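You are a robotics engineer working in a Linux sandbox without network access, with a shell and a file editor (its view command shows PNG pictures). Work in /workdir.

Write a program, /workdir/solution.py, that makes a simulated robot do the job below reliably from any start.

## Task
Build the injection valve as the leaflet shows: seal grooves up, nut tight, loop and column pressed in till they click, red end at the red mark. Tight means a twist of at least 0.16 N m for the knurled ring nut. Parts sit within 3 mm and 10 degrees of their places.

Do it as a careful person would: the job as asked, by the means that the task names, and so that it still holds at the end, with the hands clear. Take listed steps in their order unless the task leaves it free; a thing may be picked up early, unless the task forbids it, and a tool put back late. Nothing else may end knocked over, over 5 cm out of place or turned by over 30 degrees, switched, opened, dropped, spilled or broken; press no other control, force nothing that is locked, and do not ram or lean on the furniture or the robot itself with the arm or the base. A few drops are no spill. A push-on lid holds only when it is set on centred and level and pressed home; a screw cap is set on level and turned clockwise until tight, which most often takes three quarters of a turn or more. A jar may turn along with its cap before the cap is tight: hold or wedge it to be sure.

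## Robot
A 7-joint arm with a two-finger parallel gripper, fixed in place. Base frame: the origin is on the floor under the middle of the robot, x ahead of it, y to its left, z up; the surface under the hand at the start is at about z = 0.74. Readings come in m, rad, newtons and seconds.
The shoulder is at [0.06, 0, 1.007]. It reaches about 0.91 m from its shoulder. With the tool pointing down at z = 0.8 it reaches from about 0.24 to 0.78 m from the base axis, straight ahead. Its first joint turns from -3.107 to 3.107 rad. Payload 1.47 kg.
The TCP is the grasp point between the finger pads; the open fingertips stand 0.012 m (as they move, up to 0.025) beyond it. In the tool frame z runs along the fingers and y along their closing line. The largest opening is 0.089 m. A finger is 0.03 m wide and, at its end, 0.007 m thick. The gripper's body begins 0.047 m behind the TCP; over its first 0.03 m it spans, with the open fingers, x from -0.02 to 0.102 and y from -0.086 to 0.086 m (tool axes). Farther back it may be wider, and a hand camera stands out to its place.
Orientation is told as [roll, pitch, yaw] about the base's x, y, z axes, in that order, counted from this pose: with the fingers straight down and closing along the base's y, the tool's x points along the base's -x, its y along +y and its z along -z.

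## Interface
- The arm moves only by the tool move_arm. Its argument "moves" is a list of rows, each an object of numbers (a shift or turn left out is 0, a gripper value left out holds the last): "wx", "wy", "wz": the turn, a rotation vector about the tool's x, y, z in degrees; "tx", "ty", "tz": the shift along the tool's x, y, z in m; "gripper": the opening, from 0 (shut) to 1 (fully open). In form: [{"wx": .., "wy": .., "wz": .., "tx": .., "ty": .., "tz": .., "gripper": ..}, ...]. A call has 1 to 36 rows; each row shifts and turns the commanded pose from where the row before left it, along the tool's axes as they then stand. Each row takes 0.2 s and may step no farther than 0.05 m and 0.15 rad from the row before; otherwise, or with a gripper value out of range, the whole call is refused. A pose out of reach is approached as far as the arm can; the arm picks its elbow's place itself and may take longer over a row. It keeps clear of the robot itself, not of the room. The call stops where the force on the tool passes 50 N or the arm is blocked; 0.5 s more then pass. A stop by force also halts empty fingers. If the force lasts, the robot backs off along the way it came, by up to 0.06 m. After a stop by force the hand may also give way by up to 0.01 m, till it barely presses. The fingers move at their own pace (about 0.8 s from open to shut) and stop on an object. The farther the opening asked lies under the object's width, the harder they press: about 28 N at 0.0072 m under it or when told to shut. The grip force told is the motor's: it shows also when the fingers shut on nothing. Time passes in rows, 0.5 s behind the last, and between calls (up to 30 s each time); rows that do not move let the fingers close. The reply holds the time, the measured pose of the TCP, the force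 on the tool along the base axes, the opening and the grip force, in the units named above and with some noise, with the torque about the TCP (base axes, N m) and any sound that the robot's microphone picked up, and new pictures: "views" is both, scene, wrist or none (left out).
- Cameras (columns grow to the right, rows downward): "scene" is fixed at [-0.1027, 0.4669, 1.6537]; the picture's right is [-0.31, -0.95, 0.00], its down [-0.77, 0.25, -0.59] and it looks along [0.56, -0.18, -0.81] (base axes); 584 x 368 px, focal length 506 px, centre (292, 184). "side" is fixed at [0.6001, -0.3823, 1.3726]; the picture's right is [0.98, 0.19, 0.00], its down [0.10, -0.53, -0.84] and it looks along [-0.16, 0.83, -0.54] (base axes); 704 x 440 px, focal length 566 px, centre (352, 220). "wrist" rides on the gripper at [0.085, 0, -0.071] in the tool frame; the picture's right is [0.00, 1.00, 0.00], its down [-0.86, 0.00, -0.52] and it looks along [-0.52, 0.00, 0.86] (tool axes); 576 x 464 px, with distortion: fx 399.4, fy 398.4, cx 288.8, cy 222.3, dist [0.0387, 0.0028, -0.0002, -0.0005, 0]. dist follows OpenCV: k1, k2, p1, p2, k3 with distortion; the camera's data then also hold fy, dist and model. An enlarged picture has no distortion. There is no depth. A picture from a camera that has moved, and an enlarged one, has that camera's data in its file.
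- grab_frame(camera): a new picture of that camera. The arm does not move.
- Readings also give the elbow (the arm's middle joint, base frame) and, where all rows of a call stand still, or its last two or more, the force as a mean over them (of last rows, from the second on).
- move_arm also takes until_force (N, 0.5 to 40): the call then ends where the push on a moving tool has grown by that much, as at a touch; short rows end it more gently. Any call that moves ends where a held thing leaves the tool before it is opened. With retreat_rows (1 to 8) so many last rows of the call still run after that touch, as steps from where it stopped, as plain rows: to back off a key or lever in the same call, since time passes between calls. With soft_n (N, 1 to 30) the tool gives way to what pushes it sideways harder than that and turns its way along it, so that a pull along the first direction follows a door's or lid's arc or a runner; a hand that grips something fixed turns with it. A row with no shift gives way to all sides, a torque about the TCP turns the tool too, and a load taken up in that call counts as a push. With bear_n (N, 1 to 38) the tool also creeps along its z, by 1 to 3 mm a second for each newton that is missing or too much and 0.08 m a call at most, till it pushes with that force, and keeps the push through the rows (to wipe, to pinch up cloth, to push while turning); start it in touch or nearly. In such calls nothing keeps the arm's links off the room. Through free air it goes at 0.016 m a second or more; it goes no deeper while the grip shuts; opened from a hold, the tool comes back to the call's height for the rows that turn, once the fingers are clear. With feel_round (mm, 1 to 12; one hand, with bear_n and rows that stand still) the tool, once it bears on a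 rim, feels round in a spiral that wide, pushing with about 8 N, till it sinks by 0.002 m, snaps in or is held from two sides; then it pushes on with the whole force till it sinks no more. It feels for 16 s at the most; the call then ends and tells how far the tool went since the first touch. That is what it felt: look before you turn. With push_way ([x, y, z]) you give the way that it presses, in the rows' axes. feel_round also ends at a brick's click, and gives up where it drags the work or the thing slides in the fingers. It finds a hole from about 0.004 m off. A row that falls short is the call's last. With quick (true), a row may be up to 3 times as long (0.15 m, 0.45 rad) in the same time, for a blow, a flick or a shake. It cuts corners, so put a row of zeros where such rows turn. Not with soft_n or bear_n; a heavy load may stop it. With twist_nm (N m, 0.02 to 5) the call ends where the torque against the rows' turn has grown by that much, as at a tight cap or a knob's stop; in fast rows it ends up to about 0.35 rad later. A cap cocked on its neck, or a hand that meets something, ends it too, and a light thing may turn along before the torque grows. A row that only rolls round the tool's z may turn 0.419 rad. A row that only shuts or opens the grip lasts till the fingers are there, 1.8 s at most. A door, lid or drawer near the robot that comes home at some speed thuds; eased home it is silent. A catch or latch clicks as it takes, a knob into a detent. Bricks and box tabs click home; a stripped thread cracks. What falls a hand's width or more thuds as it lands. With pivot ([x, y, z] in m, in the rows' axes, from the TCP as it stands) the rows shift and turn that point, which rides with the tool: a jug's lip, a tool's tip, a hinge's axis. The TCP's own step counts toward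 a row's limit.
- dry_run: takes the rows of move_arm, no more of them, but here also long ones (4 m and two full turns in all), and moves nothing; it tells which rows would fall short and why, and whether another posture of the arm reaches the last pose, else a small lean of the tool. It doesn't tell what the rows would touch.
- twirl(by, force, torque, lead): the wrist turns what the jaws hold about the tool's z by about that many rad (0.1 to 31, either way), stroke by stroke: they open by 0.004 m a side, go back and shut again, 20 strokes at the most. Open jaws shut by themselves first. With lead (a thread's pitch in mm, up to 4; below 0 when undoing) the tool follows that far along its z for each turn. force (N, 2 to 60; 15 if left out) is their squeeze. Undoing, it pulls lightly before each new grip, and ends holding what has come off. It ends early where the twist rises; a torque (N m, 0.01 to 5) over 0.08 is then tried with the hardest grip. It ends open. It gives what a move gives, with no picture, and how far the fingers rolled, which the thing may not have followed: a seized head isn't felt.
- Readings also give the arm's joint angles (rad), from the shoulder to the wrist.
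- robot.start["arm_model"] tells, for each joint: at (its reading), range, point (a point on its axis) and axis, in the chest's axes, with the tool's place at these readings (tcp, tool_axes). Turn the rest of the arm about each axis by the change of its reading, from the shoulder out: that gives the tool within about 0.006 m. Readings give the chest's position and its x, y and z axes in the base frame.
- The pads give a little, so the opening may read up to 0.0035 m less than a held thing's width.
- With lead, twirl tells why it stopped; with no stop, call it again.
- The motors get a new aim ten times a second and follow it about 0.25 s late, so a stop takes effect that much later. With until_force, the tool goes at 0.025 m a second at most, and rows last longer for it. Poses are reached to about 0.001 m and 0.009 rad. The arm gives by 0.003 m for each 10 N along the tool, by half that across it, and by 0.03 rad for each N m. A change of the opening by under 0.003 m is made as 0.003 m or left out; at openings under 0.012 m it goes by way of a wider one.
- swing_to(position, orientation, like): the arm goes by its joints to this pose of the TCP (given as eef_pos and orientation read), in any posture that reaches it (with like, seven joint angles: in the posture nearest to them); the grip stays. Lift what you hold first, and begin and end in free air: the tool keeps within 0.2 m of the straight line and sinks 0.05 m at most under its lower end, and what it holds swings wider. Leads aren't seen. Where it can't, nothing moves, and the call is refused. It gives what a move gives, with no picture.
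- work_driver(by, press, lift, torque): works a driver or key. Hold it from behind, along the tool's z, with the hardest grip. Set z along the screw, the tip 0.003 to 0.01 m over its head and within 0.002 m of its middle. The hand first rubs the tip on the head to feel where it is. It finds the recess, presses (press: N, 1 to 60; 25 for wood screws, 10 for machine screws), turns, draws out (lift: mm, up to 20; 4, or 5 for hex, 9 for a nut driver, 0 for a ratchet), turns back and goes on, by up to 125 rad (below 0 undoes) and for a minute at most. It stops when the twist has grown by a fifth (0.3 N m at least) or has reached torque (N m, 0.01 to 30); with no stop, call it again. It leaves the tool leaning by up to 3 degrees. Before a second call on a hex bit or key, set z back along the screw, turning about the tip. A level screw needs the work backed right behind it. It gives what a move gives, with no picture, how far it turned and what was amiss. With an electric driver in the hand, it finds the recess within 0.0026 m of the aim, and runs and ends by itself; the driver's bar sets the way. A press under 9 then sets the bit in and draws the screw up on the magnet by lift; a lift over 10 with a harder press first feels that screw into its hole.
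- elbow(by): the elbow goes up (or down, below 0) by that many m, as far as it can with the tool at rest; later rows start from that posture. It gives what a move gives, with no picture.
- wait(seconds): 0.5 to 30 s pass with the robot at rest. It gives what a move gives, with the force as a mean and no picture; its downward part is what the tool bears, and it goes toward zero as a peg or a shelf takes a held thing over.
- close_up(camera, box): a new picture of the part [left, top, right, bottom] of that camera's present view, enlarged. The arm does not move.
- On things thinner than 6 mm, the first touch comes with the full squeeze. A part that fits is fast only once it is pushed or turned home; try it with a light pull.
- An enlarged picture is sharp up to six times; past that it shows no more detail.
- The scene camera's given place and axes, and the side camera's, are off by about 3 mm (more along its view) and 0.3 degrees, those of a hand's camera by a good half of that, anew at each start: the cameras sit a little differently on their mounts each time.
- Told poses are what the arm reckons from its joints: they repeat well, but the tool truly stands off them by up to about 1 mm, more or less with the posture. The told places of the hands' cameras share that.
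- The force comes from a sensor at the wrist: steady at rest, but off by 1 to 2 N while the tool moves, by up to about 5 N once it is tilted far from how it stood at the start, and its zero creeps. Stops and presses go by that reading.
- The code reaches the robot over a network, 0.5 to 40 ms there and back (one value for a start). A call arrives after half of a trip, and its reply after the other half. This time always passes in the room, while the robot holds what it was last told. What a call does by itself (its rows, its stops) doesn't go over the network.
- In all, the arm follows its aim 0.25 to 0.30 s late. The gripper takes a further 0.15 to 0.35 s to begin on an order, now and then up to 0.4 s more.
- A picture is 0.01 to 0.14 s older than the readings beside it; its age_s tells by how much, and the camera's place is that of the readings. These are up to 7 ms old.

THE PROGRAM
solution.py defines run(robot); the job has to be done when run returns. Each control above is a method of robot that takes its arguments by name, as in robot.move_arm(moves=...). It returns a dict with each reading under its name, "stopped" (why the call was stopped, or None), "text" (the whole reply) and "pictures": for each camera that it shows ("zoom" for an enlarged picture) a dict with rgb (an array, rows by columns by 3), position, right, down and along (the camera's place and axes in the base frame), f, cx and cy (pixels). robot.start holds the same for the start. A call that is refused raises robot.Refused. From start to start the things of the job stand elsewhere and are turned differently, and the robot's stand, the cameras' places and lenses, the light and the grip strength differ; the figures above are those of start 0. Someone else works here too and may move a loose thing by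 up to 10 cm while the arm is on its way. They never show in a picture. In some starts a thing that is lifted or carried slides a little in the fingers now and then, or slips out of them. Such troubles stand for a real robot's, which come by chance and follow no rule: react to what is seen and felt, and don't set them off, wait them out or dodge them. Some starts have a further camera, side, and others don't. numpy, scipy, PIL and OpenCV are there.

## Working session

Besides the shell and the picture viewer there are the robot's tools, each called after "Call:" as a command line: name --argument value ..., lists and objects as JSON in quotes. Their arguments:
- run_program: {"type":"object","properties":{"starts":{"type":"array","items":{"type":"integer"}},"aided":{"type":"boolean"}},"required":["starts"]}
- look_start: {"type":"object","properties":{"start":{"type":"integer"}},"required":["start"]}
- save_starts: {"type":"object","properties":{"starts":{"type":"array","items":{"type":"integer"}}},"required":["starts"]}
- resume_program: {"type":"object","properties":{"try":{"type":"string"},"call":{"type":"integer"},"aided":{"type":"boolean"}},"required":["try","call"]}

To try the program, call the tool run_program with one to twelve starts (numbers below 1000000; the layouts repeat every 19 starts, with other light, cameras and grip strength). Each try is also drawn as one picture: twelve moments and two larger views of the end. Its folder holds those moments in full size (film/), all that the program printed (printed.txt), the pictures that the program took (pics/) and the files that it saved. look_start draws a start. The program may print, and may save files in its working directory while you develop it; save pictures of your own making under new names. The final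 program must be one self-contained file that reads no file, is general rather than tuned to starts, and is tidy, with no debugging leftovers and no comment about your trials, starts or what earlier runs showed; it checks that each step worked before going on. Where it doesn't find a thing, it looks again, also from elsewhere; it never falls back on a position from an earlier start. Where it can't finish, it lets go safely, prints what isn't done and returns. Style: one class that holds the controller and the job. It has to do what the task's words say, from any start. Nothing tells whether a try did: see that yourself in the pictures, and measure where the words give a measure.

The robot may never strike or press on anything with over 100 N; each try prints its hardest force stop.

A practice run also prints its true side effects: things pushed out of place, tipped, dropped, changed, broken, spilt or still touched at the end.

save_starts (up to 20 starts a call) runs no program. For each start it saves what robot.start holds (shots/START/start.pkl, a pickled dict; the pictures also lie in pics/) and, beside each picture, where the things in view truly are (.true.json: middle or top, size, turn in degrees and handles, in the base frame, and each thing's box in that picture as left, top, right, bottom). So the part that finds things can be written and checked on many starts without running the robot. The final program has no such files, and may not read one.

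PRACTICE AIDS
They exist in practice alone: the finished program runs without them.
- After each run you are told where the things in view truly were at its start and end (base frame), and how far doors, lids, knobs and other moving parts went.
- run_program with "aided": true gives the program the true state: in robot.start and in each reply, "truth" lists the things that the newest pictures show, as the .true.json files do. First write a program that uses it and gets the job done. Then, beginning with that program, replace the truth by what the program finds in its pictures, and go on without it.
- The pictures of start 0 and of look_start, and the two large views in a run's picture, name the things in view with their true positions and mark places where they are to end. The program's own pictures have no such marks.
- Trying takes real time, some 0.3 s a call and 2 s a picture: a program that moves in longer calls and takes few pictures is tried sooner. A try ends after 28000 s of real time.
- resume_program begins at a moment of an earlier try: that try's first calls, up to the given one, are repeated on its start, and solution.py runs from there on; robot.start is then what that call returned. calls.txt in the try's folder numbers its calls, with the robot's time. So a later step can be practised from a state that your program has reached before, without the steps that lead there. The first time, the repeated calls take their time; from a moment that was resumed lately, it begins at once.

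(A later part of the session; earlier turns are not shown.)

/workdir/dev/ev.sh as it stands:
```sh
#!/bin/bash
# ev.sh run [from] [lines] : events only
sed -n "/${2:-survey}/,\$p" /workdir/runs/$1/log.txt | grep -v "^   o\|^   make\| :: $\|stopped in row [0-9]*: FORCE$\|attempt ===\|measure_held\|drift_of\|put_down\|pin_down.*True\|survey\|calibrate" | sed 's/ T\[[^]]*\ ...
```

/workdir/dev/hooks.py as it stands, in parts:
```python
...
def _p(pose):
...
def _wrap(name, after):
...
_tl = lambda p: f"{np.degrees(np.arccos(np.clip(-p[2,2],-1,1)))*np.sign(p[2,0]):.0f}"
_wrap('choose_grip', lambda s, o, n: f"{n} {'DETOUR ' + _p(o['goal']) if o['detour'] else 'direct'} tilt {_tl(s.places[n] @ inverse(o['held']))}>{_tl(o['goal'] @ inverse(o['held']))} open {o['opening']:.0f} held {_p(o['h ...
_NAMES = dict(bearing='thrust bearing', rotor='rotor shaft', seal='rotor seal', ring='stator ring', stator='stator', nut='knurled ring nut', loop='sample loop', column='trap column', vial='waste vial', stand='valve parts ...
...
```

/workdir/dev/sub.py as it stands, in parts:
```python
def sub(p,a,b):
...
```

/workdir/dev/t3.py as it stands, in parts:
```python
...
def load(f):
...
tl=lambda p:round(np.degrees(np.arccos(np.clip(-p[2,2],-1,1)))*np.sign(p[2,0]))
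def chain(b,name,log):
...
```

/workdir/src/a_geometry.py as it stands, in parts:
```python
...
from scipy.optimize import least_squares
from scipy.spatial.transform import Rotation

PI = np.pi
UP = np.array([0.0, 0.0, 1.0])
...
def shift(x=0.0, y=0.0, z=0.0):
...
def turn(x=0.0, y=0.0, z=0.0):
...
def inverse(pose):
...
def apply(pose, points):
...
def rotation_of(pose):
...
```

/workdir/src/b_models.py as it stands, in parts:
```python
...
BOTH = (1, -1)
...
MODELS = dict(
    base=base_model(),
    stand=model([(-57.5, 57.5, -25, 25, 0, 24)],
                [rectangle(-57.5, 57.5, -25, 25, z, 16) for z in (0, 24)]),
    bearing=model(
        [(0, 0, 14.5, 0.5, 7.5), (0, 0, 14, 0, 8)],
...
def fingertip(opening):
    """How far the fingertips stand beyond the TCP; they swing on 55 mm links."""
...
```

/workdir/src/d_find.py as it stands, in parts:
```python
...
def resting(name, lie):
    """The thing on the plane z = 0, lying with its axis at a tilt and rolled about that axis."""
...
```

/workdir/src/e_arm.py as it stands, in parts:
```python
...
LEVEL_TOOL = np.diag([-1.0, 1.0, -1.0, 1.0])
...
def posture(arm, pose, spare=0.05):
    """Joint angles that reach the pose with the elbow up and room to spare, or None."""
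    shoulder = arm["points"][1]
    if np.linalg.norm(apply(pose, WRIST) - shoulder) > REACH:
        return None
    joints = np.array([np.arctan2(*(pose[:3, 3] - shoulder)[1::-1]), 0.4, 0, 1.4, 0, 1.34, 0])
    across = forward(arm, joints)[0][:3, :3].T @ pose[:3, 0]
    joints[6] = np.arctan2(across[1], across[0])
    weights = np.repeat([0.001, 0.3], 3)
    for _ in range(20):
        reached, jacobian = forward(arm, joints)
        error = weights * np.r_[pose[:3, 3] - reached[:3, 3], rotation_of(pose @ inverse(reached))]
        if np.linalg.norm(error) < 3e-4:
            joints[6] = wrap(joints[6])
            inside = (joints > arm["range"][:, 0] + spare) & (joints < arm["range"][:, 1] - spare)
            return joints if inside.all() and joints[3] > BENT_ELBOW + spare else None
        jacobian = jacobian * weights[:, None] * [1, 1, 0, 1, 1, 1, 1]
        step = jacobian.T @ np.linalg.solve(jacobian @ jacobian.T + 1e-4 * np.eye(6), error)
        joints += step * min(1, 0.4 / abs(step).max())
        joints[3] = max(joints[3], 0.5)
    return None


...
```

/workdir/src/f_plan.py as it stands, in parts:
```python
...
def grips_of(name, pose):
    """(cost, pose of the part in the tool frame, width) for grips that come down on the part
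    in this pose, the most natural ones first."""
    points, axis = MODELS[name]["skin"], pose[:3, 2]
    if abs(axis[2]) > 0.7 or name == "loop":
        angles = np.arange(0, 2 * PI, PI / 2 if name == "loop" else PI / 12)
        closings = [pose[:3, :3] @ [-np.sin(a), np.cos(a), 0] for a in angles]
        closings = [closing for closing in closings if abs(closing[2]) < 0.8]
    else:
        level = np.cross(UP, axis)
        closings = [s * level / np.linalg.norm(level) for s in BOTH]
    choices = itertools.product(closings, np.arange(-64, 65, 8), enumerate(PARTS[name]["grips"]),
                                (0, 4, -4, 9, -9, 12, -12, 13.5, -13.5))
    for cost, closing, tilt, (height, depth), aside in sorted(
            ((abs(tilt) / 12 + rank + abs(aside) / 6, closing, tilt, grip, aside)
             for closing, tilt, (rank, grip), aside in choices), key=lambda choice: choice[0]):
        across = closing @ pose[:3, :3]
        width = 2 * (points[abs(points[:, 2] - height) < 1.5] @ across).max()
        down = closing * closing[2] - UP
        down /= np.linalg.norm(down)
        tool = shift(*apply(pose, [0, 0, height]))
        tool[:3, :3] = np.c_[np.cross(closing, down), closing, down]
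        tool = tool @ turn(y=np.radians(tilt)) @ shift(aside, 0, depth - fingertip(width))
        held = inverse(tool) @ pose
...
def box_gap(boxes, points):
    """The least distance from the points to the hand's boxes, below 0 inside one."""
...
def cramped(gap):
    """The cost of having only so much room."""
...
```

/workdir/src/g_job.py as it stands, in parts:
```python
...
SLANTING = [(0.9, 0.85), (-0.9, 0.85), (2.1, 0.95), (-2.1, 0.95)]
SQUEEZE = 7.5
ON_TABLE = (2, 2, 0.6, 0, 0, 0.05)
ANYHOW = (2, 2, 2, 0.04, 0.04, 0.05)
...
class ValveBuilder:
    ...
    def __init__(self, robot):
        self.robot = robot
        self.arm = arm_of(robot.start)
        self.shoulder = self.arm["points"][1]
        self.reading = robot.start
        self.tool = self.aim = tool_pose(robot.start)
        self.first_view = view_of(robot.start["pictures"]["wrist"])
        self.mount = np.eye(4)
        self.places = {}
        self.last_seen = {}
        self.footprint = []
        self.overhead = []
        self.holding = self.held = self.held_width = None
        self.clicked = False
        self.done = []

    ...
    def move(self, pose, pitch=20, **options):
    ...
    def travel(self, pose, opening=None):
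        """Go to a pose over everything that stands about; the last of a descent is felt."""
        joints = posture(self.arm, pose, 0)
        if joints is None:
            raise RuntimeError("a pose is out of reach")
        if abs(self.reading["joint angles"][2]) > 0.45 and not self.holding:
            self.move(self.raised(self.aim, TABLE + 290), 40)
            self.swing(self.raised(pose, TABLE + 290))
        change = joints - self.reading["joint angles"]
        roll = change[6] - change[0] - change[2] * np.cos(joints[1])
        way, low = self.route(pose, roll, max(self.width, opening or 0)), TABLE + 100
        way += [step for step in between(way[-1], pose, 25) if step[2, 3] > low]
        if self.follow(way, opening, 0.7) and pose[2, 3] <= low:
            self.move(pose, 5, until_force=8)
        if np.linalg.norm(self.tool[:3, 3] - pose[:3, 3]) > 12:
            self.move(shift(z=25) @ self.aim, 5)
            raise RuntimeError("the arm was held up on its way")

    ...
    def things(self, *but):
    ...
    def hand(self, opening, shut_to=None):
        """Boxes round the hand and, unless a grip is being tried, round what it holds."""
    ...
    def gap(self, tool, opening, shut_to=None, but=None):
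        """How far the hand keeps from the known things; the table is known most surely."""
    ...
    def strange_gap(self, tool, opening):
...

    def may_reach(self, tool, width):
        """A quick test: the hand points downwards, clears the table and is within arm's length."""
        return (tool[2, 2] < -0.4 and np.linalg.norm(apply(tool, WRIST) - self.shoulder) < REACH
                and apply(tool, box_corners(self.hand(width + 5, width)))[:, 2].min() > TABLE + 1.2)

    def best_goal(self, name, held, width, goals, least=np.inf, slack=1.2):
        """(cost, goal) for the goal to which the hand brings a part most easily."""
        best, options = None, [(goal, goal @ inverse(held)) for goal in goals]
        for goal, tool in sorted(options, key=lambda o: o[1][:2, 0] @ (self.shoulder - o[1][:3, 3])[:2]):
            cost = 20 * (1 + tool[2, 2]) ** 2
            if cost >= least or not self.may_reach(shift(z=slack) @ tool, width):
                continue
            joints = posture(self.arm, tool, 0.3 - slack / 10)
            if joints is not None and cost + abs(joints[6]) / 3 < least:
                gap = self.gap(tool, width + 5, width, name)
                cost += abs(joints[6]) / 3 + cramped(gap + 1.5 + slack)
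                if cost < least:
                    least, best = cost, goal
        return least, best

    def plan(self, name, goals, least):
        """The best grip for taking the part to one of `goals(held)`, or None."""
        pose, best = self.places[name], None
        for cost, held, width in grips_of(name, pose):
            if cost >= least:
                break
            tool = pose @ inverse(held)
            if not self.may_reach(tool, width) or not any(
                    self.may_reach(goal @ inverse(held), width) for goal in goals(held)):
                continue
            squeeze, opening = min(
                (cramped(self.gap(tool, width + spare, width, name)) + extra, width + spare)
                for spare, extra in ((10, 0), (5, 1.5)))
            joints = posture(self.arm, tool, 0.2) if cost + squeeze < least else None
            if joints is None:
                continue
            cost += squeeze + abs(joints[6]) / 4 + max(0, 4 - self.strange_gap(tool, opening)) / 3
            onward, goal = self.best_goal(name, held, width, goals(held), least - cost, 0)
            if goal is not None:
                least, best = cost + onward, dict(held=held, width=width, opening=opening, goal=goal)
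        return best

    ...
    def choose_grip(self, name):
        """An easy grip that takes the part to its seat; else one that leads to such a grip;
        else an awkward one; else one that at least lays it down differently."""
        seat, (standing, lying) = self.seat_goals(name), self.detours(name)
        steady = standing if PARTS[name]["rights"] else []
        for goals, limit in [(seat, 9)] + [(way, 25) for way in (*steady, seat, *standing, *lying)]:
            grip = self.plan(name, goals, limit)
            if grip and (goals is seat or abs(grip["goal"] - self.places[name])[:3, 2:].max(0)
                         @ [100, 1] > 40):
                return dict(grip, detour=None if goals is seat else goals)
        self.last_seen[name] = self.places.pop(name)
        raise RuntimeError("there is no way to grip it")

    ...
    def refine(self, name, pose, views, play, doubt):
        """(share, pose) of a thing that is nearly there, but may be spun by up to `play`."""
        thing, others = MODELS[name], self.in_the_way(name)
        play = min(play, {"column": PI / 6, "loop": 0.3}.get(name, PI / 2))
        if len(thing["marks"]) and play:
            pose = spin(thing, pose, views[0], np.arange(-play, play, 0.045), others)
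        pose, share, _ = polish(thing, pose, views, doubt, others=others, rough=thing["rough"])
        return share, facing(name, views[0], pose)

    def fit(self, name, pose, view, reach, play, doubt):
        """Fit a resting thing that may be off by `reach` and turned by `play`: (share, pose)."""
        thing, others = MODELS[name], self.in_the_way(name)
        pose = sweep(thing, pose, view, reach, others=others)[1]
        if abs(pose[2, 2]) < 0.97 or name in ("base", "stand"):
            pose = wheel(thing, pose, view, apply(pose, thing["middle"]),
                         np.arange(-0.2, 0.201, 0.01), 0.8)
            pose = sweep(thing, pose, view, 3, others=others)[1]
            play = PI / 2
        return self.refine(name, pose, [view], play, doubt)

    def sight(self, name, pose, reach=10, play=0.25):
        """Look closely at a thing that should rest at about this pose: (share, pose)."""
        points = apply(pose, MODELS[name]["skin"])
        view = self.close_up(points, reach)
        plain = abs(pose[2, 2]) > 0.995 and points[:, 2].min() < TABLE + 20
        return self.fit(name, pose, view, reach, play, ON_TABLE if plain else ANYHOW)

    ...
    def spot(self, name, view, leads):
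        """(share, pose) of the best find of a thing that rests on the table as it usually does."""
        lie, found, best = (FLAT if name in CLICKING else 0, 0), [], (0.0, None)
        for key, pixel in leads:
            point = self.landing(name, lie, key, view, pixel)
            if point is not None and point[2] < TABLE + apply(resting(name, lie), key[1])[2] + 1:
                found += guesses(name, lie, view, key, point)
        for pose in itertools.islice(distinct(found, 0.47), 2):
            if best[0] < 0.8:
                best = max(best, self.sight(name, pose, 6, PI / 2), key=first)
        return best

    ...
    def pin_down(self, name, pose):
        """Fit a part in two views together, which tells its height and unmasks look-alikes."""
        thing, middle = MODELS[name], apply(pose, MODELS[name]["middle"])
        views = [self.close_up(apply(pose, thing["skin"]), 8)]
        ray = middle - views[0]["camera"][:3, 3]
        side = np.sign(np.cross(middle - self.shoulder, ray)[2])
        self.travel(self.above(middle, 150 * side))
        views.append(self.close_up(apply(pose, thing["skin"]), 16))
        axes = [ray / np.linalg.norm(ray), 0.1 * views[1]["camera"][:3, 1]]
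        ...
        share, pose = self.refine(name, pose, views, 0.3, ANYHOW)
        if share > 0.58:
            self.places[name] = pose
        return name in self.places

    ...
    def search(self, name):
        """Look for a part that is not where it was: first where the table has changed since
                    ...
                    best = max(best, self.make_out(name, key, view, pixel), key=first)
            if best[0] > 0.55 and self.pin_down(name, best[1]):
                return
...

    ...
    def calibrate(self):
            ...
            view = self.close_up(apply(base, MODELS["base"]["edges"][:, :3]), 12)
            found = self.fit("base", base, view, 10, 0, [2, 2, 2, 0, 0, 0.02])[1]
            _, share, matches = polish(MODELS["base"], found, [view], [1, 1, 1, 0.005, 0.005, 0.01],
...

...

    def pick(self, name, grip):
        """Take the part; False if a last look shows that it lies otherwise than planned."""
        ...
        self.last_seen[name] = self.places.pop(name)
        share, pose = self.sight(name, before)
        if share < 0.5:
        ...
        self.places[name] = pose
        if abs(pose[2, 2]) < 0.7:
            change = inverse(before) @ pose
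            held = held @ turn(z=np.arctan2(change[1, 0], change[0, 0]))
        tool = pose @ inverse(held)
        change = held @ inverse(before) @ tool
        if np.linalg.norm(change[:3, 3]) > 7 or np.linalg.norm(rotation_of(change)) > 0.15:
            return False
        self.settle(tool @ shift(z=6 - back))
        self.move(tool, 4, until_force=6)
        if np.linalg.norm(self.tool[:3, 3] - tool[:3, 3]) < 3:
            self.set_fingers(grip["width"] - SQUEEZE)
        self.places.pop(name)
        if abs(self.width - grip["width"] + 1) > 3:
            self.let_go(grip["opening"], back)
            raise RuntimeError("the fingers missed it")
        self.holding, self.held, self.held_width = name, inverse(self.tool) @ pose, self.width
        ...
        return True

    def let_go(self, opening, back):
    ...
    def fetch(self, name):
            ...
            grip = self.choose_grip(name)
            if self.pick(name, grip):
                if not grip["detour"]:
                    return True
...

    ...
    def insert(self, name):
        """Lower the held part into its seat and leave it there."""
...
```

Call:
run_program --starts '[13,9]' --aided true

```text
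start 13: the program ran to its end; ended at 1704 s after 1185 calls; force stops 0; side effects: iv vial broken; picture: runs/025_start13/film.png
truly, at the start (base frame, m): thrust bearing middle [0.493, 0.594, 0.744], turned 138.0 degrees; rotor shaft middle [0.554, 0.52, 0.759], turned 163.0 degrees; rotor seal middle [0.291, 0.548, 0.744], turned -11.0 degrees; stator ring middle [0.37, 0.332, 0.753], turned -21.0 degrees; stator middle [0.483, 0.285, 0.751], turned 47.0 degrees; waste vial middle [0.596, 0.34, 0.764], turned -101.0 degrees; knurled ring nut middle [0.526, 0.216, 0.765], turned -147.0 degrees; sample loop middle [0.426, 0.57, 0.788], turned -33.0 degrees; trap column middle [0.548, 0.352, 0.747], turned 40.0 degrees; valve parts stand middle [0.405, 0.583, 0.752], turned -33.0 degrees
truly, at the end (base frame, m): thrust bearing middle [0.341, 0.403, 0.744], turned -122.0 degrees; rotor shaft middle [0.29, 0.547, 0.759], turned -38.0 degrees; rotor seal middle [0.398, 0.684, 0.755], turned -124.0 degrees; stator ring middle [0.368, 0.333, 0.753], turned 137.0 degrees; stator middle [0.427, 0.307, 0.751], turned 56.0 degrees; waste vial middle [-3.905, 9.328, -60.014], turned -39.0 degrees; knurled ring nut middle [0.525, 0.216, 0.765], turned -31.0 degrees; sample loop middle [0.465, 0.539, 0.745], turned -36.0 degrees; trap column middle [0.523, 0.297, 0.747], turned 45.0 degrees; red stopcock middle [0.722, 0.122, 0.775], turned -40.0 degrees; red sorbent cartridge middle [0.752, 0.16, 0.777], turned -39.0 degrees; blue stopcock middle [0.687, 0.15, 0.775], turned -40.0 degrees; yellow fraction tube middle [0.78, 0.194, 0.789], turned -39.0 degrees; vacuum tank middle [0.886, 0.061, 0.786], turned -45.0 degrees; yellow sorbent cartridge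 middle [0.718, 0.187, 0.777], turned -39.0 degrees; yellow stopcock middle [0.654, 0.177, 0.775], turned -40.0 degrees
carry stator: forced drop | carry nut: forced drop | carry loop: forced drop | regain loop: there is no way to grip it | regain loop: there is no way to grip it | regain loop: there is no way to grip it | carry seal: forced drop | regain seal: there is no way to grip it | regain seal: there is no way to grip it | regain seal: there is no way to grip it | carry column: forced drop | carry ring: it could not be brought into a fit position | carry rotor: forced drop | carry bearing: forced drop | carry vial: forced drop | carry bearing: forced drop | regain bearing: the arm was held up on its way | carry nut: forced drop | carry stator: forced drop | carry ring: forced drop | carry vial: it was not found | regain vial: it was not found | regain vial: it was not found | regain vial: it was not found | bad {'vial', 'seal', 'loop'}

start 9: the program ran to its end; ended at 1522 s after 992 calls; force stops 0; side effects: iv nut was dropped, not set down; iv shaft was dropped, not set down; picture: runs/025_start9/film.png
truly, at the start (base frame, m): thrust bearing middle [0.4, 0.104, 0.744], turned -155.0 degrees; rotor shaft middle [0.652, 0.214, 0.759], turned -28.0 degrees; rotor seal middle [0.521, 0.326, 0.744], turned -56.0 degrees; stator ring middle [0.473, 0.206, 0.753], turned 46.0 degrees; stator middle [0.746, 0.05, 0.751], turned -102.0 degrees; waste vial middle [0.663, 0.115, 0.764], turned 134.0 degrees; knurled ring nut middle [0.382, -0.05, 0.765], turned -69.0 degrees; sample loop middle [0.738, 0.206, 0.788], turned -99.0 degrees; trap column middle [0.576, -0.07, 0.747], turned 126.0 degrees; yellow stopcock middle [0.544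, -0.166, 0.775], turned -90.0 degrees; blue stopcock middle [0.544, -0.21, 0.775], turned -90.0 degrees; blue sorbent cartridge middle [0.593, -0.166, 0.777], turned -90.0 degrees; yellow sorbent cartridge middle [0.593, -0.21, 0.777], turned -90.0 degrees; red stopcock middle [0.544, -0.254, 0.775], turned -90.0 degrees; blue fraction tube middle [0.637, -0.166, 0.789], turned -90.0 degrees; red fraction tube middle [0.637, -0.21, 0.789], turned -90.0 degrees
truly, at the end (base frame, m): 
carry ring: forced drop | carry vial: forced drop | carry stator: forced drop | carry seal: forced drop | carry bearing: forced drop | regain bearing: there is no way to grip it | regain bearing: there is no way to grip it | regain bearing: there is no way to grip it | carry rotor: forced drop | carry column: forced drop | carry nut: forced drop | carry loop: forced drop | carry nut: forced drop | carry loop: forced drop | carry rotor: forced drop | carry column: forced drop | carry vial: forced drop | regain vial: the arm was held up on its way | regain vial: the arm was held up on its way | regain vial: the arm was held up on its way | carry ring: forced drop | bad {'vial', 'bearing'}
```

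```bash
cd /workdir; dev/ev.sh 025_start13 survey 400 | grep -v "^carry.*forced" | sed 's/ tilt / /; s/ true / /; s/DETOUR/DT/' | cut -c1-110 | head -120
```

```text
[38] grip stator direct -0>0
[54] FORCED DROP stator 1/17
[62] pin_down stator False from ERR[-0.7 -1.2 0.4] y49.0 t0
[70 cpu4] search stator [484.4 283.8 739.6] y-130.6 t0.2 up1.0 ERR[-0.6 -1.2 -0.4] y49.0 t0
[70] grip stator direct -0>0
[112 cpu13] search stator [445.6 274.1 739.7] y110.2 t0.2 up1.0 ERR[-0.4 -0.9 -0.3] y110.0 t0
[112] grip nut direct -0>0
[126] FORCED DROP nut 5/15
[134 cpu1] search nut [468.1 294.5 752.2] y153.7 t26.9 up0.9 ERR[-0.2 -0.2 -0.5] y-144.0 t27
[134] grip nut direct -24>13
[165] search nut [523.3 215.4 739.7] y90.0 t0.2 up1.0 ERR[-0.7 -0.6 -0.3] y130.0 t0
[165] grip loop direct 0>-0
[178] FORCED DROP loop 5/9
[191 cpu4] search loop [446.7 513.8 744.4] y143.6 t89.1 up-0.0 ERR[-0.1 -0.4 -1.1] y-36.0 t91
regain loop: there is no way to grip it
[200 cpu3] search loop [446.5 513.8 744.7] y143.7 t89.0 up-0.0 ERR[-0.3 -0.4 -0.8] y-36.0 t91
regain loop: there is no way to grip it
[210 cpu4] search loop [446.5 513.8 745.1] y143.6 t89.1 up-0.0 ERR[-0.3 -0.5 -0.4] y-36.0 t91
regain loop: there is no way to grip it
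[210] grip seal direct 0>-0
[226] FORCED DROP seal 9/12
[237 cpu2] search seal [395. 686.2 753.8] y56.0 t90.0 up0.0 ERR[ 0.3 -0.1 -1.2] y-124.0 t90
regain seal: there is no way to grip it
[245 cpu2] search seal [395.2 686.4 754.2] y55.9 t90.0 up-0.0 ERR[ 0.5 0.2 -0.8] y-124.0 t90
regain seal: there is no way to grip it
[252 cpu2] search seal [395.1 686.2 754.8] y56.0 t89.9 up0.0 ERR[ 0.4 -0. -0.2] y-124.0 t90
regain seal: there is no way to grip it
[252] grip column direct 8>8
[270] FORCED DROP column 9/15
[278] search column [640.2 353.9 746.5] y-146.3 t89.8 up0.0 ERR[-0.8 -1.1 -0.5] y124.0 t180
[278] grip column direct 0>-0
[313] search column [519.9 300.3 746.2] y123.5 t89.9 up0.0 ERR[-0.1 -0.7 -0.8] y33.0 t180
[313] grip ring direct 0>-0
[318] grip ring direct 0>0
[322] grip ring direct -0>-0
[326] grip ring direct 0>-0
[330] grip ring direct 0>-0
[334] grip ring direct 0>-0
[338] grip ring direct 0>0
carry ring: it could not be brought into a fit position
[346] grip ring direct 0>0
[350] grip ring direct 0>0
[354] grip ring direct 0>0
[379] search ring [366.9 332.1 740. ] y137.5 t0.1 up1.0 ERR[-0. -1. -0.] y-43.0 t0
[379] grip rotor direct 8>8
[394] FORCED DROP rotor 4/14
[508] pin_down rotor False from ERR[-0.8 -0.2 -1.6] y162.0 t58
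[528 cpu98] search rotor [542.1 522.7 740. ] y162.1 t58.2 up0.5 ERR[-0.9 -0.1 -1.3] y162.0 t58
[528 cpu1] grip rotor DT [290.1 546.9 740. ] y-113.0 t0.0 8>66
[572 cpu9] search rotor [289.7 547.9 739.8] y-112.5 t0.3 up1.0 ERR[-0.4 -0.1 -0.7] y-113.0 t0
[572] grip rotor direct 0>-0
[611] pin_down rotor False from ERR[ 0. -0.2 -0.6] y-38.0 t0
[625 cpu17] search rotor [290.5 547.2 740.1] y-38.4 t0.3 up1.0 ERR[ 0.4 0.2 -0.4] y-38.0 t0
[625] grip bearing direct 8>8
[642] FORCED DROP bearing 12/14
[650] search bearing [405.2 486.7 810.8] y159.3 t32.4 up0.8 ERR[-0.4 -0.6 -0.9] y124.0 t32
[650 cpu14] grip bearing direct -20>19
[695 cpu2] search bearing [341.7 404.1 739.4] y-173.1 t0.6 up1.0 ERR[-0.3 0.1 -0.6] y88.0 t0
[695] grip vial direct -0>0
[710 cpu5] search vial [656.2 375. 749.5] y118.7 t88.9 up0.0 ERR[ 0.2 -0.4 -1. ] y119.0 t90
[710 cpu2] grip vial DT [587.7 368. 751. ] y-32.2 t90.0 0>-1
[751 cpu3] search vial [588.1 368. 750.8] y-32.4 t89.7 up0.0 ERR[ 0.2 -1.2 -0.1] y-32.0 t90
[751 cpu2] grip vial DT [587.7 368. 742.2] y-125.1 t11.5 40>-38
[787] search vial [589.5 366.9 739.7] y79.5 t0.2 up1.0 ERR[-0.5 -1.2 -0.3] y-65.0 t0
[787] grip vial direct 0>0
[802] FORCED DROP vial 6/9
[813 cpu4] search vial [531. 400.4 749.9] y45.1 t89.0 up0.0 ERR[-0. -0.5 -0.7] y-135.0 t90
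[813 cpu2] grip vial DT [375.7 378.1 742.2] y46.6 t11.5 56>-22
[849] search vial [374.4 379.4 740. ] y107.2 t0.0 up1.0 ERR[-0.6 -0.7 -0. ] y-64.0 t0
[849] grip vial direct 0>-0
[878] search vial [375.1 378.1 739.3] y95.7 t0.1 up1.0 ERR[ 0.1 0.1 -0.7] y-61.0 t0
[878 cpu2] grip bearing direct -0>-1
[893] FORCED DROP bearing 9/11
[900] search bearing [381.1 453.7 811.5] y-30.2 t38.8 up0.8 ERR[-0.4 -0.4 -0.4] y141.0 t39
[900 cpu22] grip bearing direct 23>-25
regain bearing: the arm was held up on its way
[964 cpu2] search bearing [340.8 402.6 739.5] y-120.1 t0.5 up1.0 ERR[-0.2 -0.5 -0.5] y-122.0 t0
[964] grip nut direct -0>0
[977] FORCED DROP nut 8/15
[985] pin_down nut False from ERR[-14.8 15.2 53.7] y39.0 t90
[992 cpu2] search nut [478.2 340.9 766.4] y39.2 t89.8 up0.0 ERR[ 0. -0.5 -0.5] y39.0 t90
[992 cpu1] grip nut direct 48>-42
[1022] F[ 0.9 -0.4 0.4] w69.8 tool [550. 227.2 807.6] y24.4 t41.6 :: out of reach, approached as far as the ar
[1028] search nut [524.4 215.2 739.2] y90.0 t0.2 up1.0 ERR[-0.6 -0.7 -0.8] y-31.0 t0
[1028] grip stator direct -0>-0
[1044] FORCED DROP stator 13/14
[1048] F[ 0.3 0.1 -0.8] w88.6 tool [ 285.5 334.8 1135. ] y55.9 t31.3 :: heard: crash
[1054 cpu4] search stator [322.1 390.5 746.5] y-38.3 t15.9 up1.0 ERR[-0.1 -0.6 1.1] y142.0 t16
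[1054] grip stator direct -16>-1
[1086] pin_down stator False from ERR[-0.5 -0.9 0.5] y55.0 t0
[1090 cpu2] search stator [423.8 308.7 739.9] y54.4 t0.8 up1.0 ERR[-0.1 -0.4 -0.1] y55.0 t0
[1090] grip ring direct -0>0
[1096] grip ring direct -0>0
[1108] FORCED DROP ring 7/12
[1109] F[ 0.8 0.1 -0.2] w56.9 part [ 24.3 -37. 111.1] y-176.4 t0.1 :: heard: thud
[1116 cpu2] search ring [333.9 302.7 760.9] y157.4 t89.9 up-0.0 ERR[-1.1 -0.4 -1.1] y-23.0 t90
[1116 cpu4] grip ring DT [374.3 332.7 770.5] y34.3 t14.3 -24>60
[1155] search ring [370.1 333.3 740. ] y27.4 t0.1 up1.0 ERR[-0.9 -0.7 -0. ] y-152.0 t0
[1155] grip ring direct 0>-0
[1186] search ring [367.5 332.7 740.3] y137.2 t0.1 up1.0 ERR[-0.5 -0.3 0.3] y137.0 t0
[1186] grip vial direct -0>-0
[1224] pin_down vial False from ERR[ 4666.4 -9167. 60776.6] y-39.0 t126
[1272] pin_down vial False from ERR[ 4671.3 -9163.6 60777.4] y-39.0 t126
[1284] pin_down vial False from ERR[ 4678.3 -9169.9 60775.6] y-39.0 t126
[1307] pin_down vial False from ERR[ 4583.8 -8679.6 60777.4] y-39.0 t126
[1318] pin_down vial False from ERR[ 4625.3 -8682.8 60777.3] y-39.0 t126
carry vial: it was not found
[1342] pin_down vial False from ERR[ 4673.4 -9169. 60776.7] y-39.0 t126
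[1406] pin_down vial False from ERR[ 4674.4 -9159.3 60778.6] y-39.0 t126
[1416] pin_down vial False from ERR[ 4728.1 -9257.4 60779. ] y-39.0 t126
[1439] pin_down vial False from ERR[ 4583.5 -8679.9 60778.5] y-39.0 t126
regain vial: it was not found
[1465] pin_down vial False from ERR[ 4730. -9259.5 60779.3] y-39.0 t126
[1488] pin_down vial False from ERR[ 4676.9 -9084. 60778.9] y-39.0 t126
[1532] pin_down vial False from ERR[ 4666.4 -9166.8 60777.8] y-39.0 t126
[1544] pin_down vial False from ERR[ 4674.8 -9169.5 60774.4] y-39.0 t126
[1567] pin_down vial False from ERR[ 4596.1 -8665.6 60773.6] y-39.0 t126
regain vial: it was not found
[1586] pin_down vial False from ERR[ 4688.1 -9172.9 60778.9] y-39.0 t126
[1612] pin_down vial False from ERR[ 4681.8 -9153.7 60778. ] y-39.0 t126
```

```bash
cd /workdir; sed -n '/^.900 cpu22/,/^.964/p' runs/025_start13/log.txt | grep -v "^   o" | sed 's/ T\[[^]]*\]//' | cut -c1-150 | head -9; echo; grep -B1 "pin_down \(stator\|rotor\) False" runs/025_start13/log.txt | grep "^   o" | cut -c1-100; echo;  dev/ev.sh 025_start9 survey 400 | grep -v "^carry.*forced" | sed 's/ tilt / /; s/ true / /; s/DETOUR/DT/' | cut -c1-110 | grep -v "direct -*0>-*0$" | awk '!/search/ || !/ t0$/' | head -70
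```

```text
[900 cpu22] choose_grip bearing direct tilt 23>-25 open 39 held [16.  -0.  28.2] y117.7 t24.7
[933]  F[ 0.4 -0.5 -0.9] w28.1 part [  3.4 -19.3  81.5] y15.3 t38.9 :: 
[934]  F[ 0.4 -0.2 -0.7] w28.1 part [  3.  -19.6  96.5] y15.3 t38.9 :: 
[939]  F[ 0.6 -0.5 -0.7] w28.1 part [ 10.6 -83.   78.6] y115.2 t0.1 :: 
[942]  F[-0.5 -1.2 -0.2] w28.1 part [ 11.1 -82.9  28.5] y115.6 t0.1 :: stopped in row 12: FORCE
[944]  F[ 0.4 -0.4 -1. ] w28.1 part [ 10.6 -82.5  53.6] y115.6 t0.1 :: 
regain bearing: the arm was held up on its way
[944 cpu24] attempt === ('bearing',) False
[945]  F[ 0.5 -0.3 -0.9] w28.1 part [ 10.8 -82.8  68.8] y115.6 t0.1 :: 

   o33 stator 0.55 n273 [484.5 284.  739.8] y-130.8 t0.9 d[ 0. -0. -0.]
   o450 rotor 0.56 n233 [542.1 522.5 740.9] y162.4 t58.3 d[-0.1 -0.  -0.3]
   o550 rotor 0.51 n195 [290.3 547.3 740. ] y141.6 t0.3 d[0.3 0.1 0.1]
   o735 stator 0.53 n265 [423.6 308.5 739.5] y55.0 t0.2 d[ 0.  -0.1 -0. ]

[50] FORCED DROP ring 22/24
[98] FORCED DROP vial 5/8
[112 cpu6] search vial [677.4 97.6 751.4] y-19.5 t89.8 up0.0 ERR[ 0.4 -0.1 0.5] y-20.0 t90
[112 cpu1] grip vial DT [661.9 -9.2 740. ] y-171.7 t0.0 48>-42
[194] FORCED DROP stator 2/15
[250] FORCED DROP seal 3/12
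[286] pin_down seal False from ERR[-0.1 -0.5 0. ] y-70.0 t0
[319] FORCED DROP bearing 14/17
regain bearing: there is no way to grip it
regain bearing: there is no way to grip it
regain bearing: there is no way to grip it
[441] FORCED DROP rotor 12/15
[452] pin_down rotor False from ERR[ 0.6 0. -1.2] y5.0 t58
[461] pin_down rotor False from ERR[ 0.3 0.2 -1.2] y5.0 t58
[471] pin_down rotor False from ERR[ 0.4 0.7 -0.7] y5.0 t58
[482] pin_down rotor False from ERR[-118.4 -80.7 59.5] y5.0 t58
[509] pin_down rotor False from ERR[-194.5 -99.1 7.3] y5.0 t58
[527] pin_down rotor False from ERR[-13.7 -1.3 7.7] y5.0 t58
[539] pin_down rotor False from ERR[-13.4 -1.3 7.5] y5.0 t58
[547] pin_down rotor False from ERR[ 0.5 0.6 -1.3] y5.0 t58
[574] pin_down rotor False from ERR[ -9. -784.2 5.2] y5.0 t58
[597] pin_down rotor False from ERR[ 0.7 0. -2.1] y5.0 t58
[616] pin_down rotor False from ERR[ 0.7 0.9 -1. ] y5.0 t58
[639 cpu95] search rotor [694.9 294.5 741.1] y-174.9 t58.0 up0.5 ERR[ 0.3 0.2 -0.1] y5.0 t58
[639 cpu6] grip rotor DT [413.6 122. 740. ] y-116.0 t0.0 24>-34
[705] grip column direct -8>-7
[724] FORCED DROP column 19/33
[734] grip column direct -8>-8
[771] pin_down column False from ERR[ 0.2 0.4 -1. ] y63.0 t0
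[790] FORCED DROP nut 4/16
[834] FORCED DROP loop 1/11
[838] grip loop direct 8>8
[887] FORCED DROP nut 11/13
[896 cpu2] search nut [477.6 32.3 789.7] y23.0 t0.5 up-1.0 ERR[ 0.5 0.1 -0.3] y-6.0 t180
[896 cpu50] grip nut DT [442.6 36. 767.6] y-107.6 t90.0 56>-34
[963 cpu1] search nut [393.1 47.2 767.8] y72.4 t89.8 up-0.0 ERR[-0. 0.7 -0.3] y-108.0 t90
[963 cpu1] grip nut direct -40>50
[997] search nut [443.5 35.9 740.4] y90.0 t0.2 up1.0
[1011] FORCED DROP loop 2/11
[1020] search loop [691.9 95.9 745.4] y72.3 t89.2 up-0.0
[1020] grip loop DT [691.3 94.3 745. ] y-58.6 t90.0 0>-1
[1063 cpu12] search loop [691.8 94.7 745.5] y-58.4 t88.9 up-0.0
[1063] grip loop direct 32>-59
[1098] search loop [691.2 95. 745.3] y-104.1 t89.9 up0.0
[1112] FORCED DROP rotor 10/14
[1147] pin_down rotor False from
[1186] pin_down rotor False from
[1212] pin_down rotor False from
[1241] pin_down rotor False from
[1282] pin_down rotor False from
[1290 cpu101] search rotor [328.1 176.1 740.3] y-40.2 t58.2 up0.5
[1290 cpu5] grip rotor DT [425.6 138.8 740. ] y65.9 t0.0 16>-42
[1336 cpu8] search rotor [426.3 139.9 741. ] y65.6 t0.2 up1.0
[1363] search rotor [425.7 140.3 740.9] y95.1 t0.1 up1.0
[1378] FORCED DROP column 7/24
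[1385] search column [566.8 26.1 747.1] y74.2 t89.9 up-0.0
[1385] grip column direct -8>-8
[1423 cpu4] search column [559.5 -23.2 746.8] y87.3 t89.9 up-0.0
[1436] FORCED DROP vial 1/10
[1453 cpu9] search vial [663.8 -15.9 750.8] y4.3 t89.3 up0.0
[1453] grip vial DT [661.9 -9.2 740. ] y89.3 t0.0 -40>49
regain vial: the arm was held up on its way
[1462] grip vial DT [661.9 -9.2 740. ] y89.3 t0.0 -40>49
regain vial: the arm was held up on its way
[1469] grip vial DT [661.9 -9.2 740. ] y89.3 t0.0 -40>49
regain vial: the arm was held up on its way
[1489] FORCED DROP ring 4/10
[1496] search ring [462.8 218.5 740.4] y105.3 t0.0 up1.0
[1522] search ring [462.3 216.5 740. ] y103.3 t0.0 up1.0
bad {'vial', 'bearing'}
```

```bash
cd /workdir; sed -n '/^.1453.*choose_grip vial/,/^.1469/p' runs/025_start9/log.txt | cut -c1-170 | head -5; python3 - <<'EOF'
import re
for r in ('025_start13','025_start9'):
    L=open(f'/workdir/runs/{r}/log.txt').read().split('\n')
    out=[]
    for i,l in enumerate(L):
        m=re.search(r'pin_down (\w+) (\w+) from ERR\[([^]]*)\]',l)
        if m:
            e=max(abs(float(x)) for x in m[3].split()); sh=L[i-1].split()[2]
            out.append((m[1],e<10,sh))
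    for n in sorted({o[0] for o in out}):
        print(r,n,'true',' '.join(sorted(o[2][1:] for o in out if o[0]==n and o[1])),'| false',' '.join(sorted(o[2][1:] for o in out if o[0]==n and not o[1])))
EOF
grep "search bearing" runs/025_start9/log.txt | head -2 | cut -c1-120; ls runs/025_start9/state_3* runs/025_start9/state_14*
```

```text
[1453] choose_grip vial DETOUR [661.9  -9.2 740. ] y89.3 t0.0 tilt -40>49 open 32 held [-10.    0.   34.3] y-90.1 t49.3
[1460]  F[-1.3  0.7  2.3] T[-0.36, -0.08, -0.13] w32.0 tool [669.  -71.7 820.4] y-85.4 t38.8 :: stopped in row 8: FORCE
regain vial: the arm was held up on its way
[1462 cpu10] attempt === ('vial',) False
[1462] choose_grip vial DETOUR [661.9  -9.2 740. ] y89.3 t0.0 tilt -40>49 open 32 held [-10.    0.   34.3] y-90.1 t49.3
025_start13 bearing true .76 .76 .87 .87 | false 
025_start13 column true .75 .76 | false 
025_start13 loop true .65 .67 .69 | false 
025_start13 nut true .89 .94 .94 .95 | false .37
025_start13 ring true .84 .86 .87 .90 | false 
025_start13 rotor true .51 .56 .62 .65 .71 | false 
025_start13 seal true .65 .69 .80 | false 
025_start13 stator true .53 .55 .60 .67 .75 .78 | false 
025_start13 vial true .63 .65 .65 .71 .75 .79 | false .10 .11 .14 .15 .15 .17 .18 .18 .19 .19 .21 .21 .22 .22 .23 .25 .26 .27 .27
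025_start9 bearing true .58 .63 .64 .64 | false 
025_start9 column true .42 .72 .78 | false 
025_start9 loop true .78 | false 
025_start9 nut true .82 .84 .91 .95 | false 
025_start9 ring true .90 .93 | false 
025_start9 rotor true .51 .53 .55 .55 .55 .56 .68 .74 .82 | false .27 .30 .37 .42 .56
025_start9 seal true .50 .68 .97 | false 
025_start9 stator true .59 .83 | false 
025_start9 vial true .74 .79 .84 | false 
[303] search bearing [339.5 135.7 740.3] y90.0 t0.2 up1.0 ERR[ 0.5 -0.3  0.3] true y-161.0 t0
[326] search bearing [490.5 189.1 741.1] y90.0 t0.3 up1.0 ERR[0.5 0.1 1.1] true y-164.0 t0
runs/025_start9/state_1423.pkl
runs/025_start9/state_1437.pkl
runs/025_start9/state_1462.pkl
runs/025_start9/state_1469.pkl
runs/025_start9/state_1475.pkl
runs/025_start9/state_1491.pkl
runs/025_start9/state_320.pkl
runs/025_start9/state_326.pkl
runs/025_start9/state_360.pkl
runs/025_start9/state_395.pkl
```

```bash
cd /workdir; cat dev/t3.py | head -30; ls runs/025_start13/state_2*; grep -h "search\|survey" runs/025_start13/log.txt | head -1 | cut -c1-600
```

```text
from lib import *
def load(f):
    b=ValveBuilder.__new__(ValveBuilder); b.__dict__.update(pickle.load(open(f,'rb'))); b.holding=None; return b
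tl=lambda p:round(np.degrees(np.arccos(np.clip(-p[2,2],-1,1)))*np.sign(p[2,0]))
def chain(b,name,log):
    for step in range(5):
        try: g=b.choose_grip(name)
        except RuntimeError: log.append('NONE'); return False
        goal=g['goal']
        log.append(f"{'D' if not g['detour'] else 't%d:'%(180-abs(tl(goal)))}{tl(b.places[name]@inverse(g['held']))}>{tl(goal@inverse(g['held']))}")
        if not g['detour']: return True
        up=abs(goal[2,2]) if name in REVERSIBLE else goal[2,2]
        if up>0.5: goal=shift(*goal[:2,3],740)@turn(z=rng.uniform(0,6.3) if name!='rotor' else np.radians(yaw(goal)))
        elif name=='seal': goal=swivel(goal,np.cross(UP,goal[:3,2])*goal[2,2],goal[:3,3])
        b.places[name]=goal
    log.append('LOOP'); return False
rng=np.random.default_rng(0)
if __name__=='__main__':
  for name in sys.argv[1:]:
    for tilt in list(PARTS[name]['tilts'])+[PI]*(name=='seal'):
        if tilt==0: continue
        out=[];t=time.time()
        for k in range(5):
            b=load(sorted(glob.glob('runs/016_start0/state_*'),key=os.path.getmtime)[2])
            for n in PARTS:
                if n==name: break
                b.places[n]=b.places['base']@PARTS[n]['seat']
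            xy=[(330,220),(480,250),(590,390),(300,600),(560,120)][k]
            b.places[name]=shift(*xy,740)@turn(z=rng.uniform(0,6.3))@resting(name,tilt)@turn(z=rng.uniform(0,6.3)*(name!='loop'))
            log=[]; chain(b,name,log); out.append(' '.join(log))
runs/025_start13/state_200.pkl
runs/025_start13/state_210.pkl
runs/025_start13/state_228.pkl
runs/025_start13/state_237.pkl
runs/025_start13/state_245.pkl
runs/025_start13/state_252.pkl
runs/025_start13/state_271.pkl
[19 cpu7] survey ring [367.9 332.5 739.8] y108.3 t0.0; stator [481.  284.3 740.5] y-133.4 t0.0; nut [524.4 215.3 740.1] y90.0 t0.0; base [391.3 469.3 740.7] y-45.2 t0.0; bearing [491.3 593.1 739.7] y90.0 t0.0; rotor [552.7 518.8 739.9] y163.0 t0.0; vial [594.7 337.9 740. ] y79.5 t0.0; seal [290.1 546.9 740.4] y168.2 t0.0; stand [403.9 581.9 740.3] y-33.1 t0.0; loop [425.7 567.7 757.3] y-33.1 t0.0; column [546.2 350.7 747.8] y129.9 t89.6
```

```bash
cd /workdir; cat > /tmp/t7.py <<'EOF'
import sys; sys.path.insert(0,'/workdir/dev')
from t3 import *
b=load('runs/025_start13/state_245.pkl'); name='seal'; pose=b.last_seen[name]; b.places[name]=pose
n=0
for cost,held,width in grips_of(name,pose):
    tool=pose@inverse(held); n+=1
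    if b.may_reach(tool,width) and n%3==0 and n<200: print(round(cost,1),tl(tool),round(width,1),round(b.gap(tool,width+5,width,name),1),posture(b.arm,tool,0.2) is not None, round(b.strange_gap(tool,width+5)),end=' | ')
print(n)
EOF
python3 /tmp/t7.py
```

```text
918
```

```bash
cd /workdir && cat > /tmp/e6.py <<'EOF'
import sys; sys.path.insert(0,'/workdir/dev')
from sub import *
sub('f','''        level = np.cross(UP, axis)
        closings = [s * level / np.linalg.norm(level) for s in BOTH]
''','''        level = np.cross(UP, axis) / np.linalg.norm(np.cross(UP, axis))
        closings = [apply(turn(*roll * axis), s * level) for roll in (0, 0.35, -0.35) for s in BOTH]
''')
sub('f','''((abs(tilt) / 12 + rank + abs(aside) / 6, closing, tilt, grip, aside)
             for closing, tilt, (rank, grip), aside in choices), key=lambda choice: choice[0]):''','''((abs(tilt) / 12 + rank + abs(aside) / 6 + 9 * abs(closing[2]), closing, tilt, grip, aside)
             for closing, tilt, (rank, grip), aside in choices), key=first):''')
sub('g','if share > 0.58:','if share > 0.48:')
sub('g','if best[0] > 0.55 and self.pin_down','if best[0] > 0.48 and self.pin_down')
sub('g','def sight(self, name, pose, reach=10, play=0.25):','def sight(self, name, pose, reach):')
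sub('g','return self.fit(name, pose, view, reach, play, ON_TABLE if plain else ANYHOW)','return self.fit(name, pose, view, reach, ON_TABLE if plain else ANYHOW)')
sub('g','self.sight(name, pose, 6, PI / 2)','self.sight(name, pose, 6)')
sub('g','share, pose = self.sight(name, before)','share, pose = self.sight(name, before, 10)')
sub('g','''    def fit(self, name, pose, view, reach, play, doubt):
        """Fit a resting thing that may be off by `reach` and turned by `play`: (share, pose)."""''','''    def fit(self, name, pose, view, reach, doubt):
        """Fit a resting thing that may be off by `reach`: (share, pose)."""''')
sub('g','''            play = PI / 2
        return self.refine(name, pose, [view], play, doubt)''','''        return self.refine(name, pose, [view], PI / 2, doubt)''')
sub('g','self.fit("base", base, view, 10, 0, [2','self.fit("base", base, view, 10, [2')
sub('g','if len(thing["marks"]) and play:','if len(thing["marks"]):')
sub('g','''        if abs(pose[2, 2]) < 0.7:
            change = inverse(before) @ pose
            held = held @ turn(z=np.arctan2(change[1, 0], change[0, 0]))
        tool = pose @ inverse(held)
        change = held @ inverse(before) @ tool
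        if np.linalg.norm(change[:3, 3]) > 7 or np.linalg.norm(rotation_of(change)) > 0.15:
            return False
''','''        change = inverse(before) @ pose
        spun = np.arctan2(change[1, 0], change[0, 0])
        if abs(pose[2, 2]) < 0.7 and name != "loop":
            held = held @ turn(z=spun)
        elif abs(spun) > 0.2 and name != "loop":
            return False
        tool = pose @ inverse(held)
        change = held @ inverse(before) @ tool
        if np.linalg.norm(change[:3, 3]) > 7 or np.linalg.norm(rotation_of(change)) > 0.15:
            return False
''')
sub('g','''        change = inverse(before) @ pose
        spun = np.arctan2(change[1, 0], change[0, 0])
        if abs(pose[2, 2]) < 0.7 and name != "loop":
            held = held @ turn(z=spun)
        elif abs(spun) > 0.2 and name != "loop":
            return False
''','''        if abs(pose[2, 2]) < 0.7 and name != "loop":
            change = inverse(before) @ pose
            held = held @ turn(z=np.arctan2(change[1, 0], change[0, 0]))
''')
# shunned poses
sub('g','''        self.overhead = []
''','''        self.overhead = []
        self.shunned = []
''')
sub('g','''            self.move(shift(z=25) @ self.aim, 5)
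            raise RuntimeError("the arm was held up on its way")''','''            self.shunned.append(self.tool)
            self.move(shift(z=25) @ self.aim, 5)
            raise RuntimeError("the arm was held up on its way")''')
sub('g','''    def may_reach(self''','''    def risk(self, tool, opening):
        """The cost of coming near strange things, or near a pose in which the hand was stopped."""
        alike = sum(np.linalg.norm((tool - pose)[:3] * [120, 120, 120, 1]) < 85 for pose in self.shunned)
        return max(0, 6 - self.strange_gap(tool, opening)) / 2 + 5 * alike

    def may_reach(self''')
sub('g','max(0, 4 - self.strange_gap(tool, opening)) / 3','self.risk(tool, opening)')
sub('g','''                cost += abs(joints[6]) / 3 + cramped(gap + 1.5 + slack)
''','''                cost += abs(joints[6]) / 3 + cramped(gap + 1.5 + slack) + self.risk(tool, width + 5)
''')
sub('g','''            self.let_go(grip["opening"], back)
            raise''','''            self.shunned.append(self.tool)
            self.let_go(grip["opening"], back)
            raise''')
sub('g','''        self.last_seen[name] = self.places.pop(name)
        raise RuntimeError("there is no way to grip it")''','''        return None''')
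sub('g','''else an awkward one; else one that at least lays it down differently."""''','''else an awkward one; else one that at least lays it down differently; else None."""''')
sub('g','''    def pick(self''','''    def shove(self, name):
        """Push a part that can't be gripped where it lies into the open, with shut fingertips."""
        points = apply(self.places[name], MODELS[name]["skin"][::3])
        middle = points.mean(0)
        others = cKDTree(np.vstack([apply(pose, thing["skin"]) for thing, pose in self.things(name)]))
        outward = np.cross((middle - self.shoulder), UP)
        options = []
        for bearing, lean, yaw in itertools.product(np.arange(16) * PI / 8, (0, 0.3, 0.6),
                                                    np.arange(8) * PI / 4):
            way = SHOVE * np.array([np.cos(bearing), np.sin(bearing), 0])
            tool = turn(*lean * outward / np.linalg.norm(outward)) @ turn(z=yaw) @ LEVEL_TOOL
            tool = shift(*middle[:2], points[:, 2].min() + 2.5 + 14 * lean) @ tool @ shift(z=-fingertip(0))
            room = [min(others.query(points + k * way + 2 * UP)[0].min(), 30) for k in (0.3, 0.6, 1)]
            cost = (4 * lean - min(room[0], 3) - min(room[1], 3) - room[2] / 6
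                    + abs(np.linalg.norm((middle + way - self.shoulder)[:2]) - 480) / 40)
            options.append((cost, tool, way))
        for _, tool, way in sorted(options, key=first):
            while box_gap(self.hand(0), apply(inverse(tool), points)) < 3:
                tool = shift(*-way / SHOVE) @ tool
            if all(self.gap(shift(*k * way) @ tool, 0, but=name) > 1.5
                   and self.risk(shift(*k * way) @ tool, 0) < 2
                   and posture(self.arm, shift(*k * way) @ tool, 0.2) is not None for k in (0, 0.5, 1)):
                self.travel(tool, 0)
                self.last_seen[name] = self.places.pop(name)
                self.move(shift(*way) @ tool, 3, until_force=4)
                self.move(shift(*-0.1 * way + 60 * UP) @ self.aim, 10)
                return
        self.last_seen[name] = self.places.pop(name)
        raise RuntimeError("there is no way to get at it")

    def pick(self''')
sub('g','''            if self.pick(name, grip):
''','''            if grip is None:
                self.shove(name)
            elif self.pick(name, grip):
''')
sub('g','SQUEEZE = 7.5\n','SQUEEZE, SHOVE = 7.5, 45\n')
sub('a','from scipy.spatial.transform','from scipy.spatial import cKDTree\nfrom scipy.spatial.transform')
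s=open('/workdir/dev/hooks.py').read()
s=s.replace("""_wrap('choose_grip', lambda s, o, n: f"{n} {""","""_wrap('shove', lambda s, o, n: f"{n} {_p(s.tool)}")\n_wrap('choose_grip', lambda s, o, n: f"{n} NONE" if o is None else f"{n} {""")
open('/workdir/dev/hooks.py','w').write(s)
s=open('/workdir/dev/t3.py').read()
s=s.replace("b.holding=None; return b","b.holding=None; b.__dict__.setdefault('shunned',[]); return b").replace("""        try: g=b.choose_grip(name)
        except RuntimeError: log""","""        g=b.choose_grip(name)
        if g is None: log""").replace("resting(name,tilt)","resting(name,(tilt,0))")
open('/workdir/dev/t3.py','w').write(s)
EOF
python3 /tmp/e6.py; cat > /tmp/t7.py <<'EOF'
import sys; sys.path.insert(0,'/workdir/dev')
from t3 import *
for f,name in (('025_start13/state_245','seal'),('025_start13/state_200','loop'),('025_start9/state_326','bearing')):
    b=load(f'runs/{f}.pkl'); pose=b.last_seen[name]; b.places[name]=pose; t=time.time()
    log=[]; chain(b,name,log); print(name,log,time.time()-t)
    b.places[name]=pose; t=time.time()
    b.travel=lambda tool,o: (print('  start',tool[:3,3],tl(tool),yaw(tool),'part',apply(pose,MODELS[name]['middle'])),setattr(b,'aim',tool))
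    b.move=lambda p,*a,**k: print('  move',p[:3,3])
    try: b.shove(name)
    except RuntimeError as e: print(e)
    print(time.time()-t)
EOF
python3 /tmp/t7.py
```

```text
seal ['t46:20>44', 'D0>0'] 2.3528831005096436
  start [427.35 677.83 769.61] -17 178.97380643662788 part [398.48 684.17 754.22]
  move [382.35 677.83 769.61]
  move [431.85 677.83 829.61]
0.827272891998291
loop ['NONE'] 1.0339913368225098
  start [466.92 494.59 765.91] 0 44.99999999999999 part [464.69 538.62 744.18]
  move [466.92 539.59 765.91]
  move [466.92 490.09 825.91]
2.996511459350586
bearing ['NONE'] 111.36769843101501
there is no way to get at it
3.0357487201690674
```

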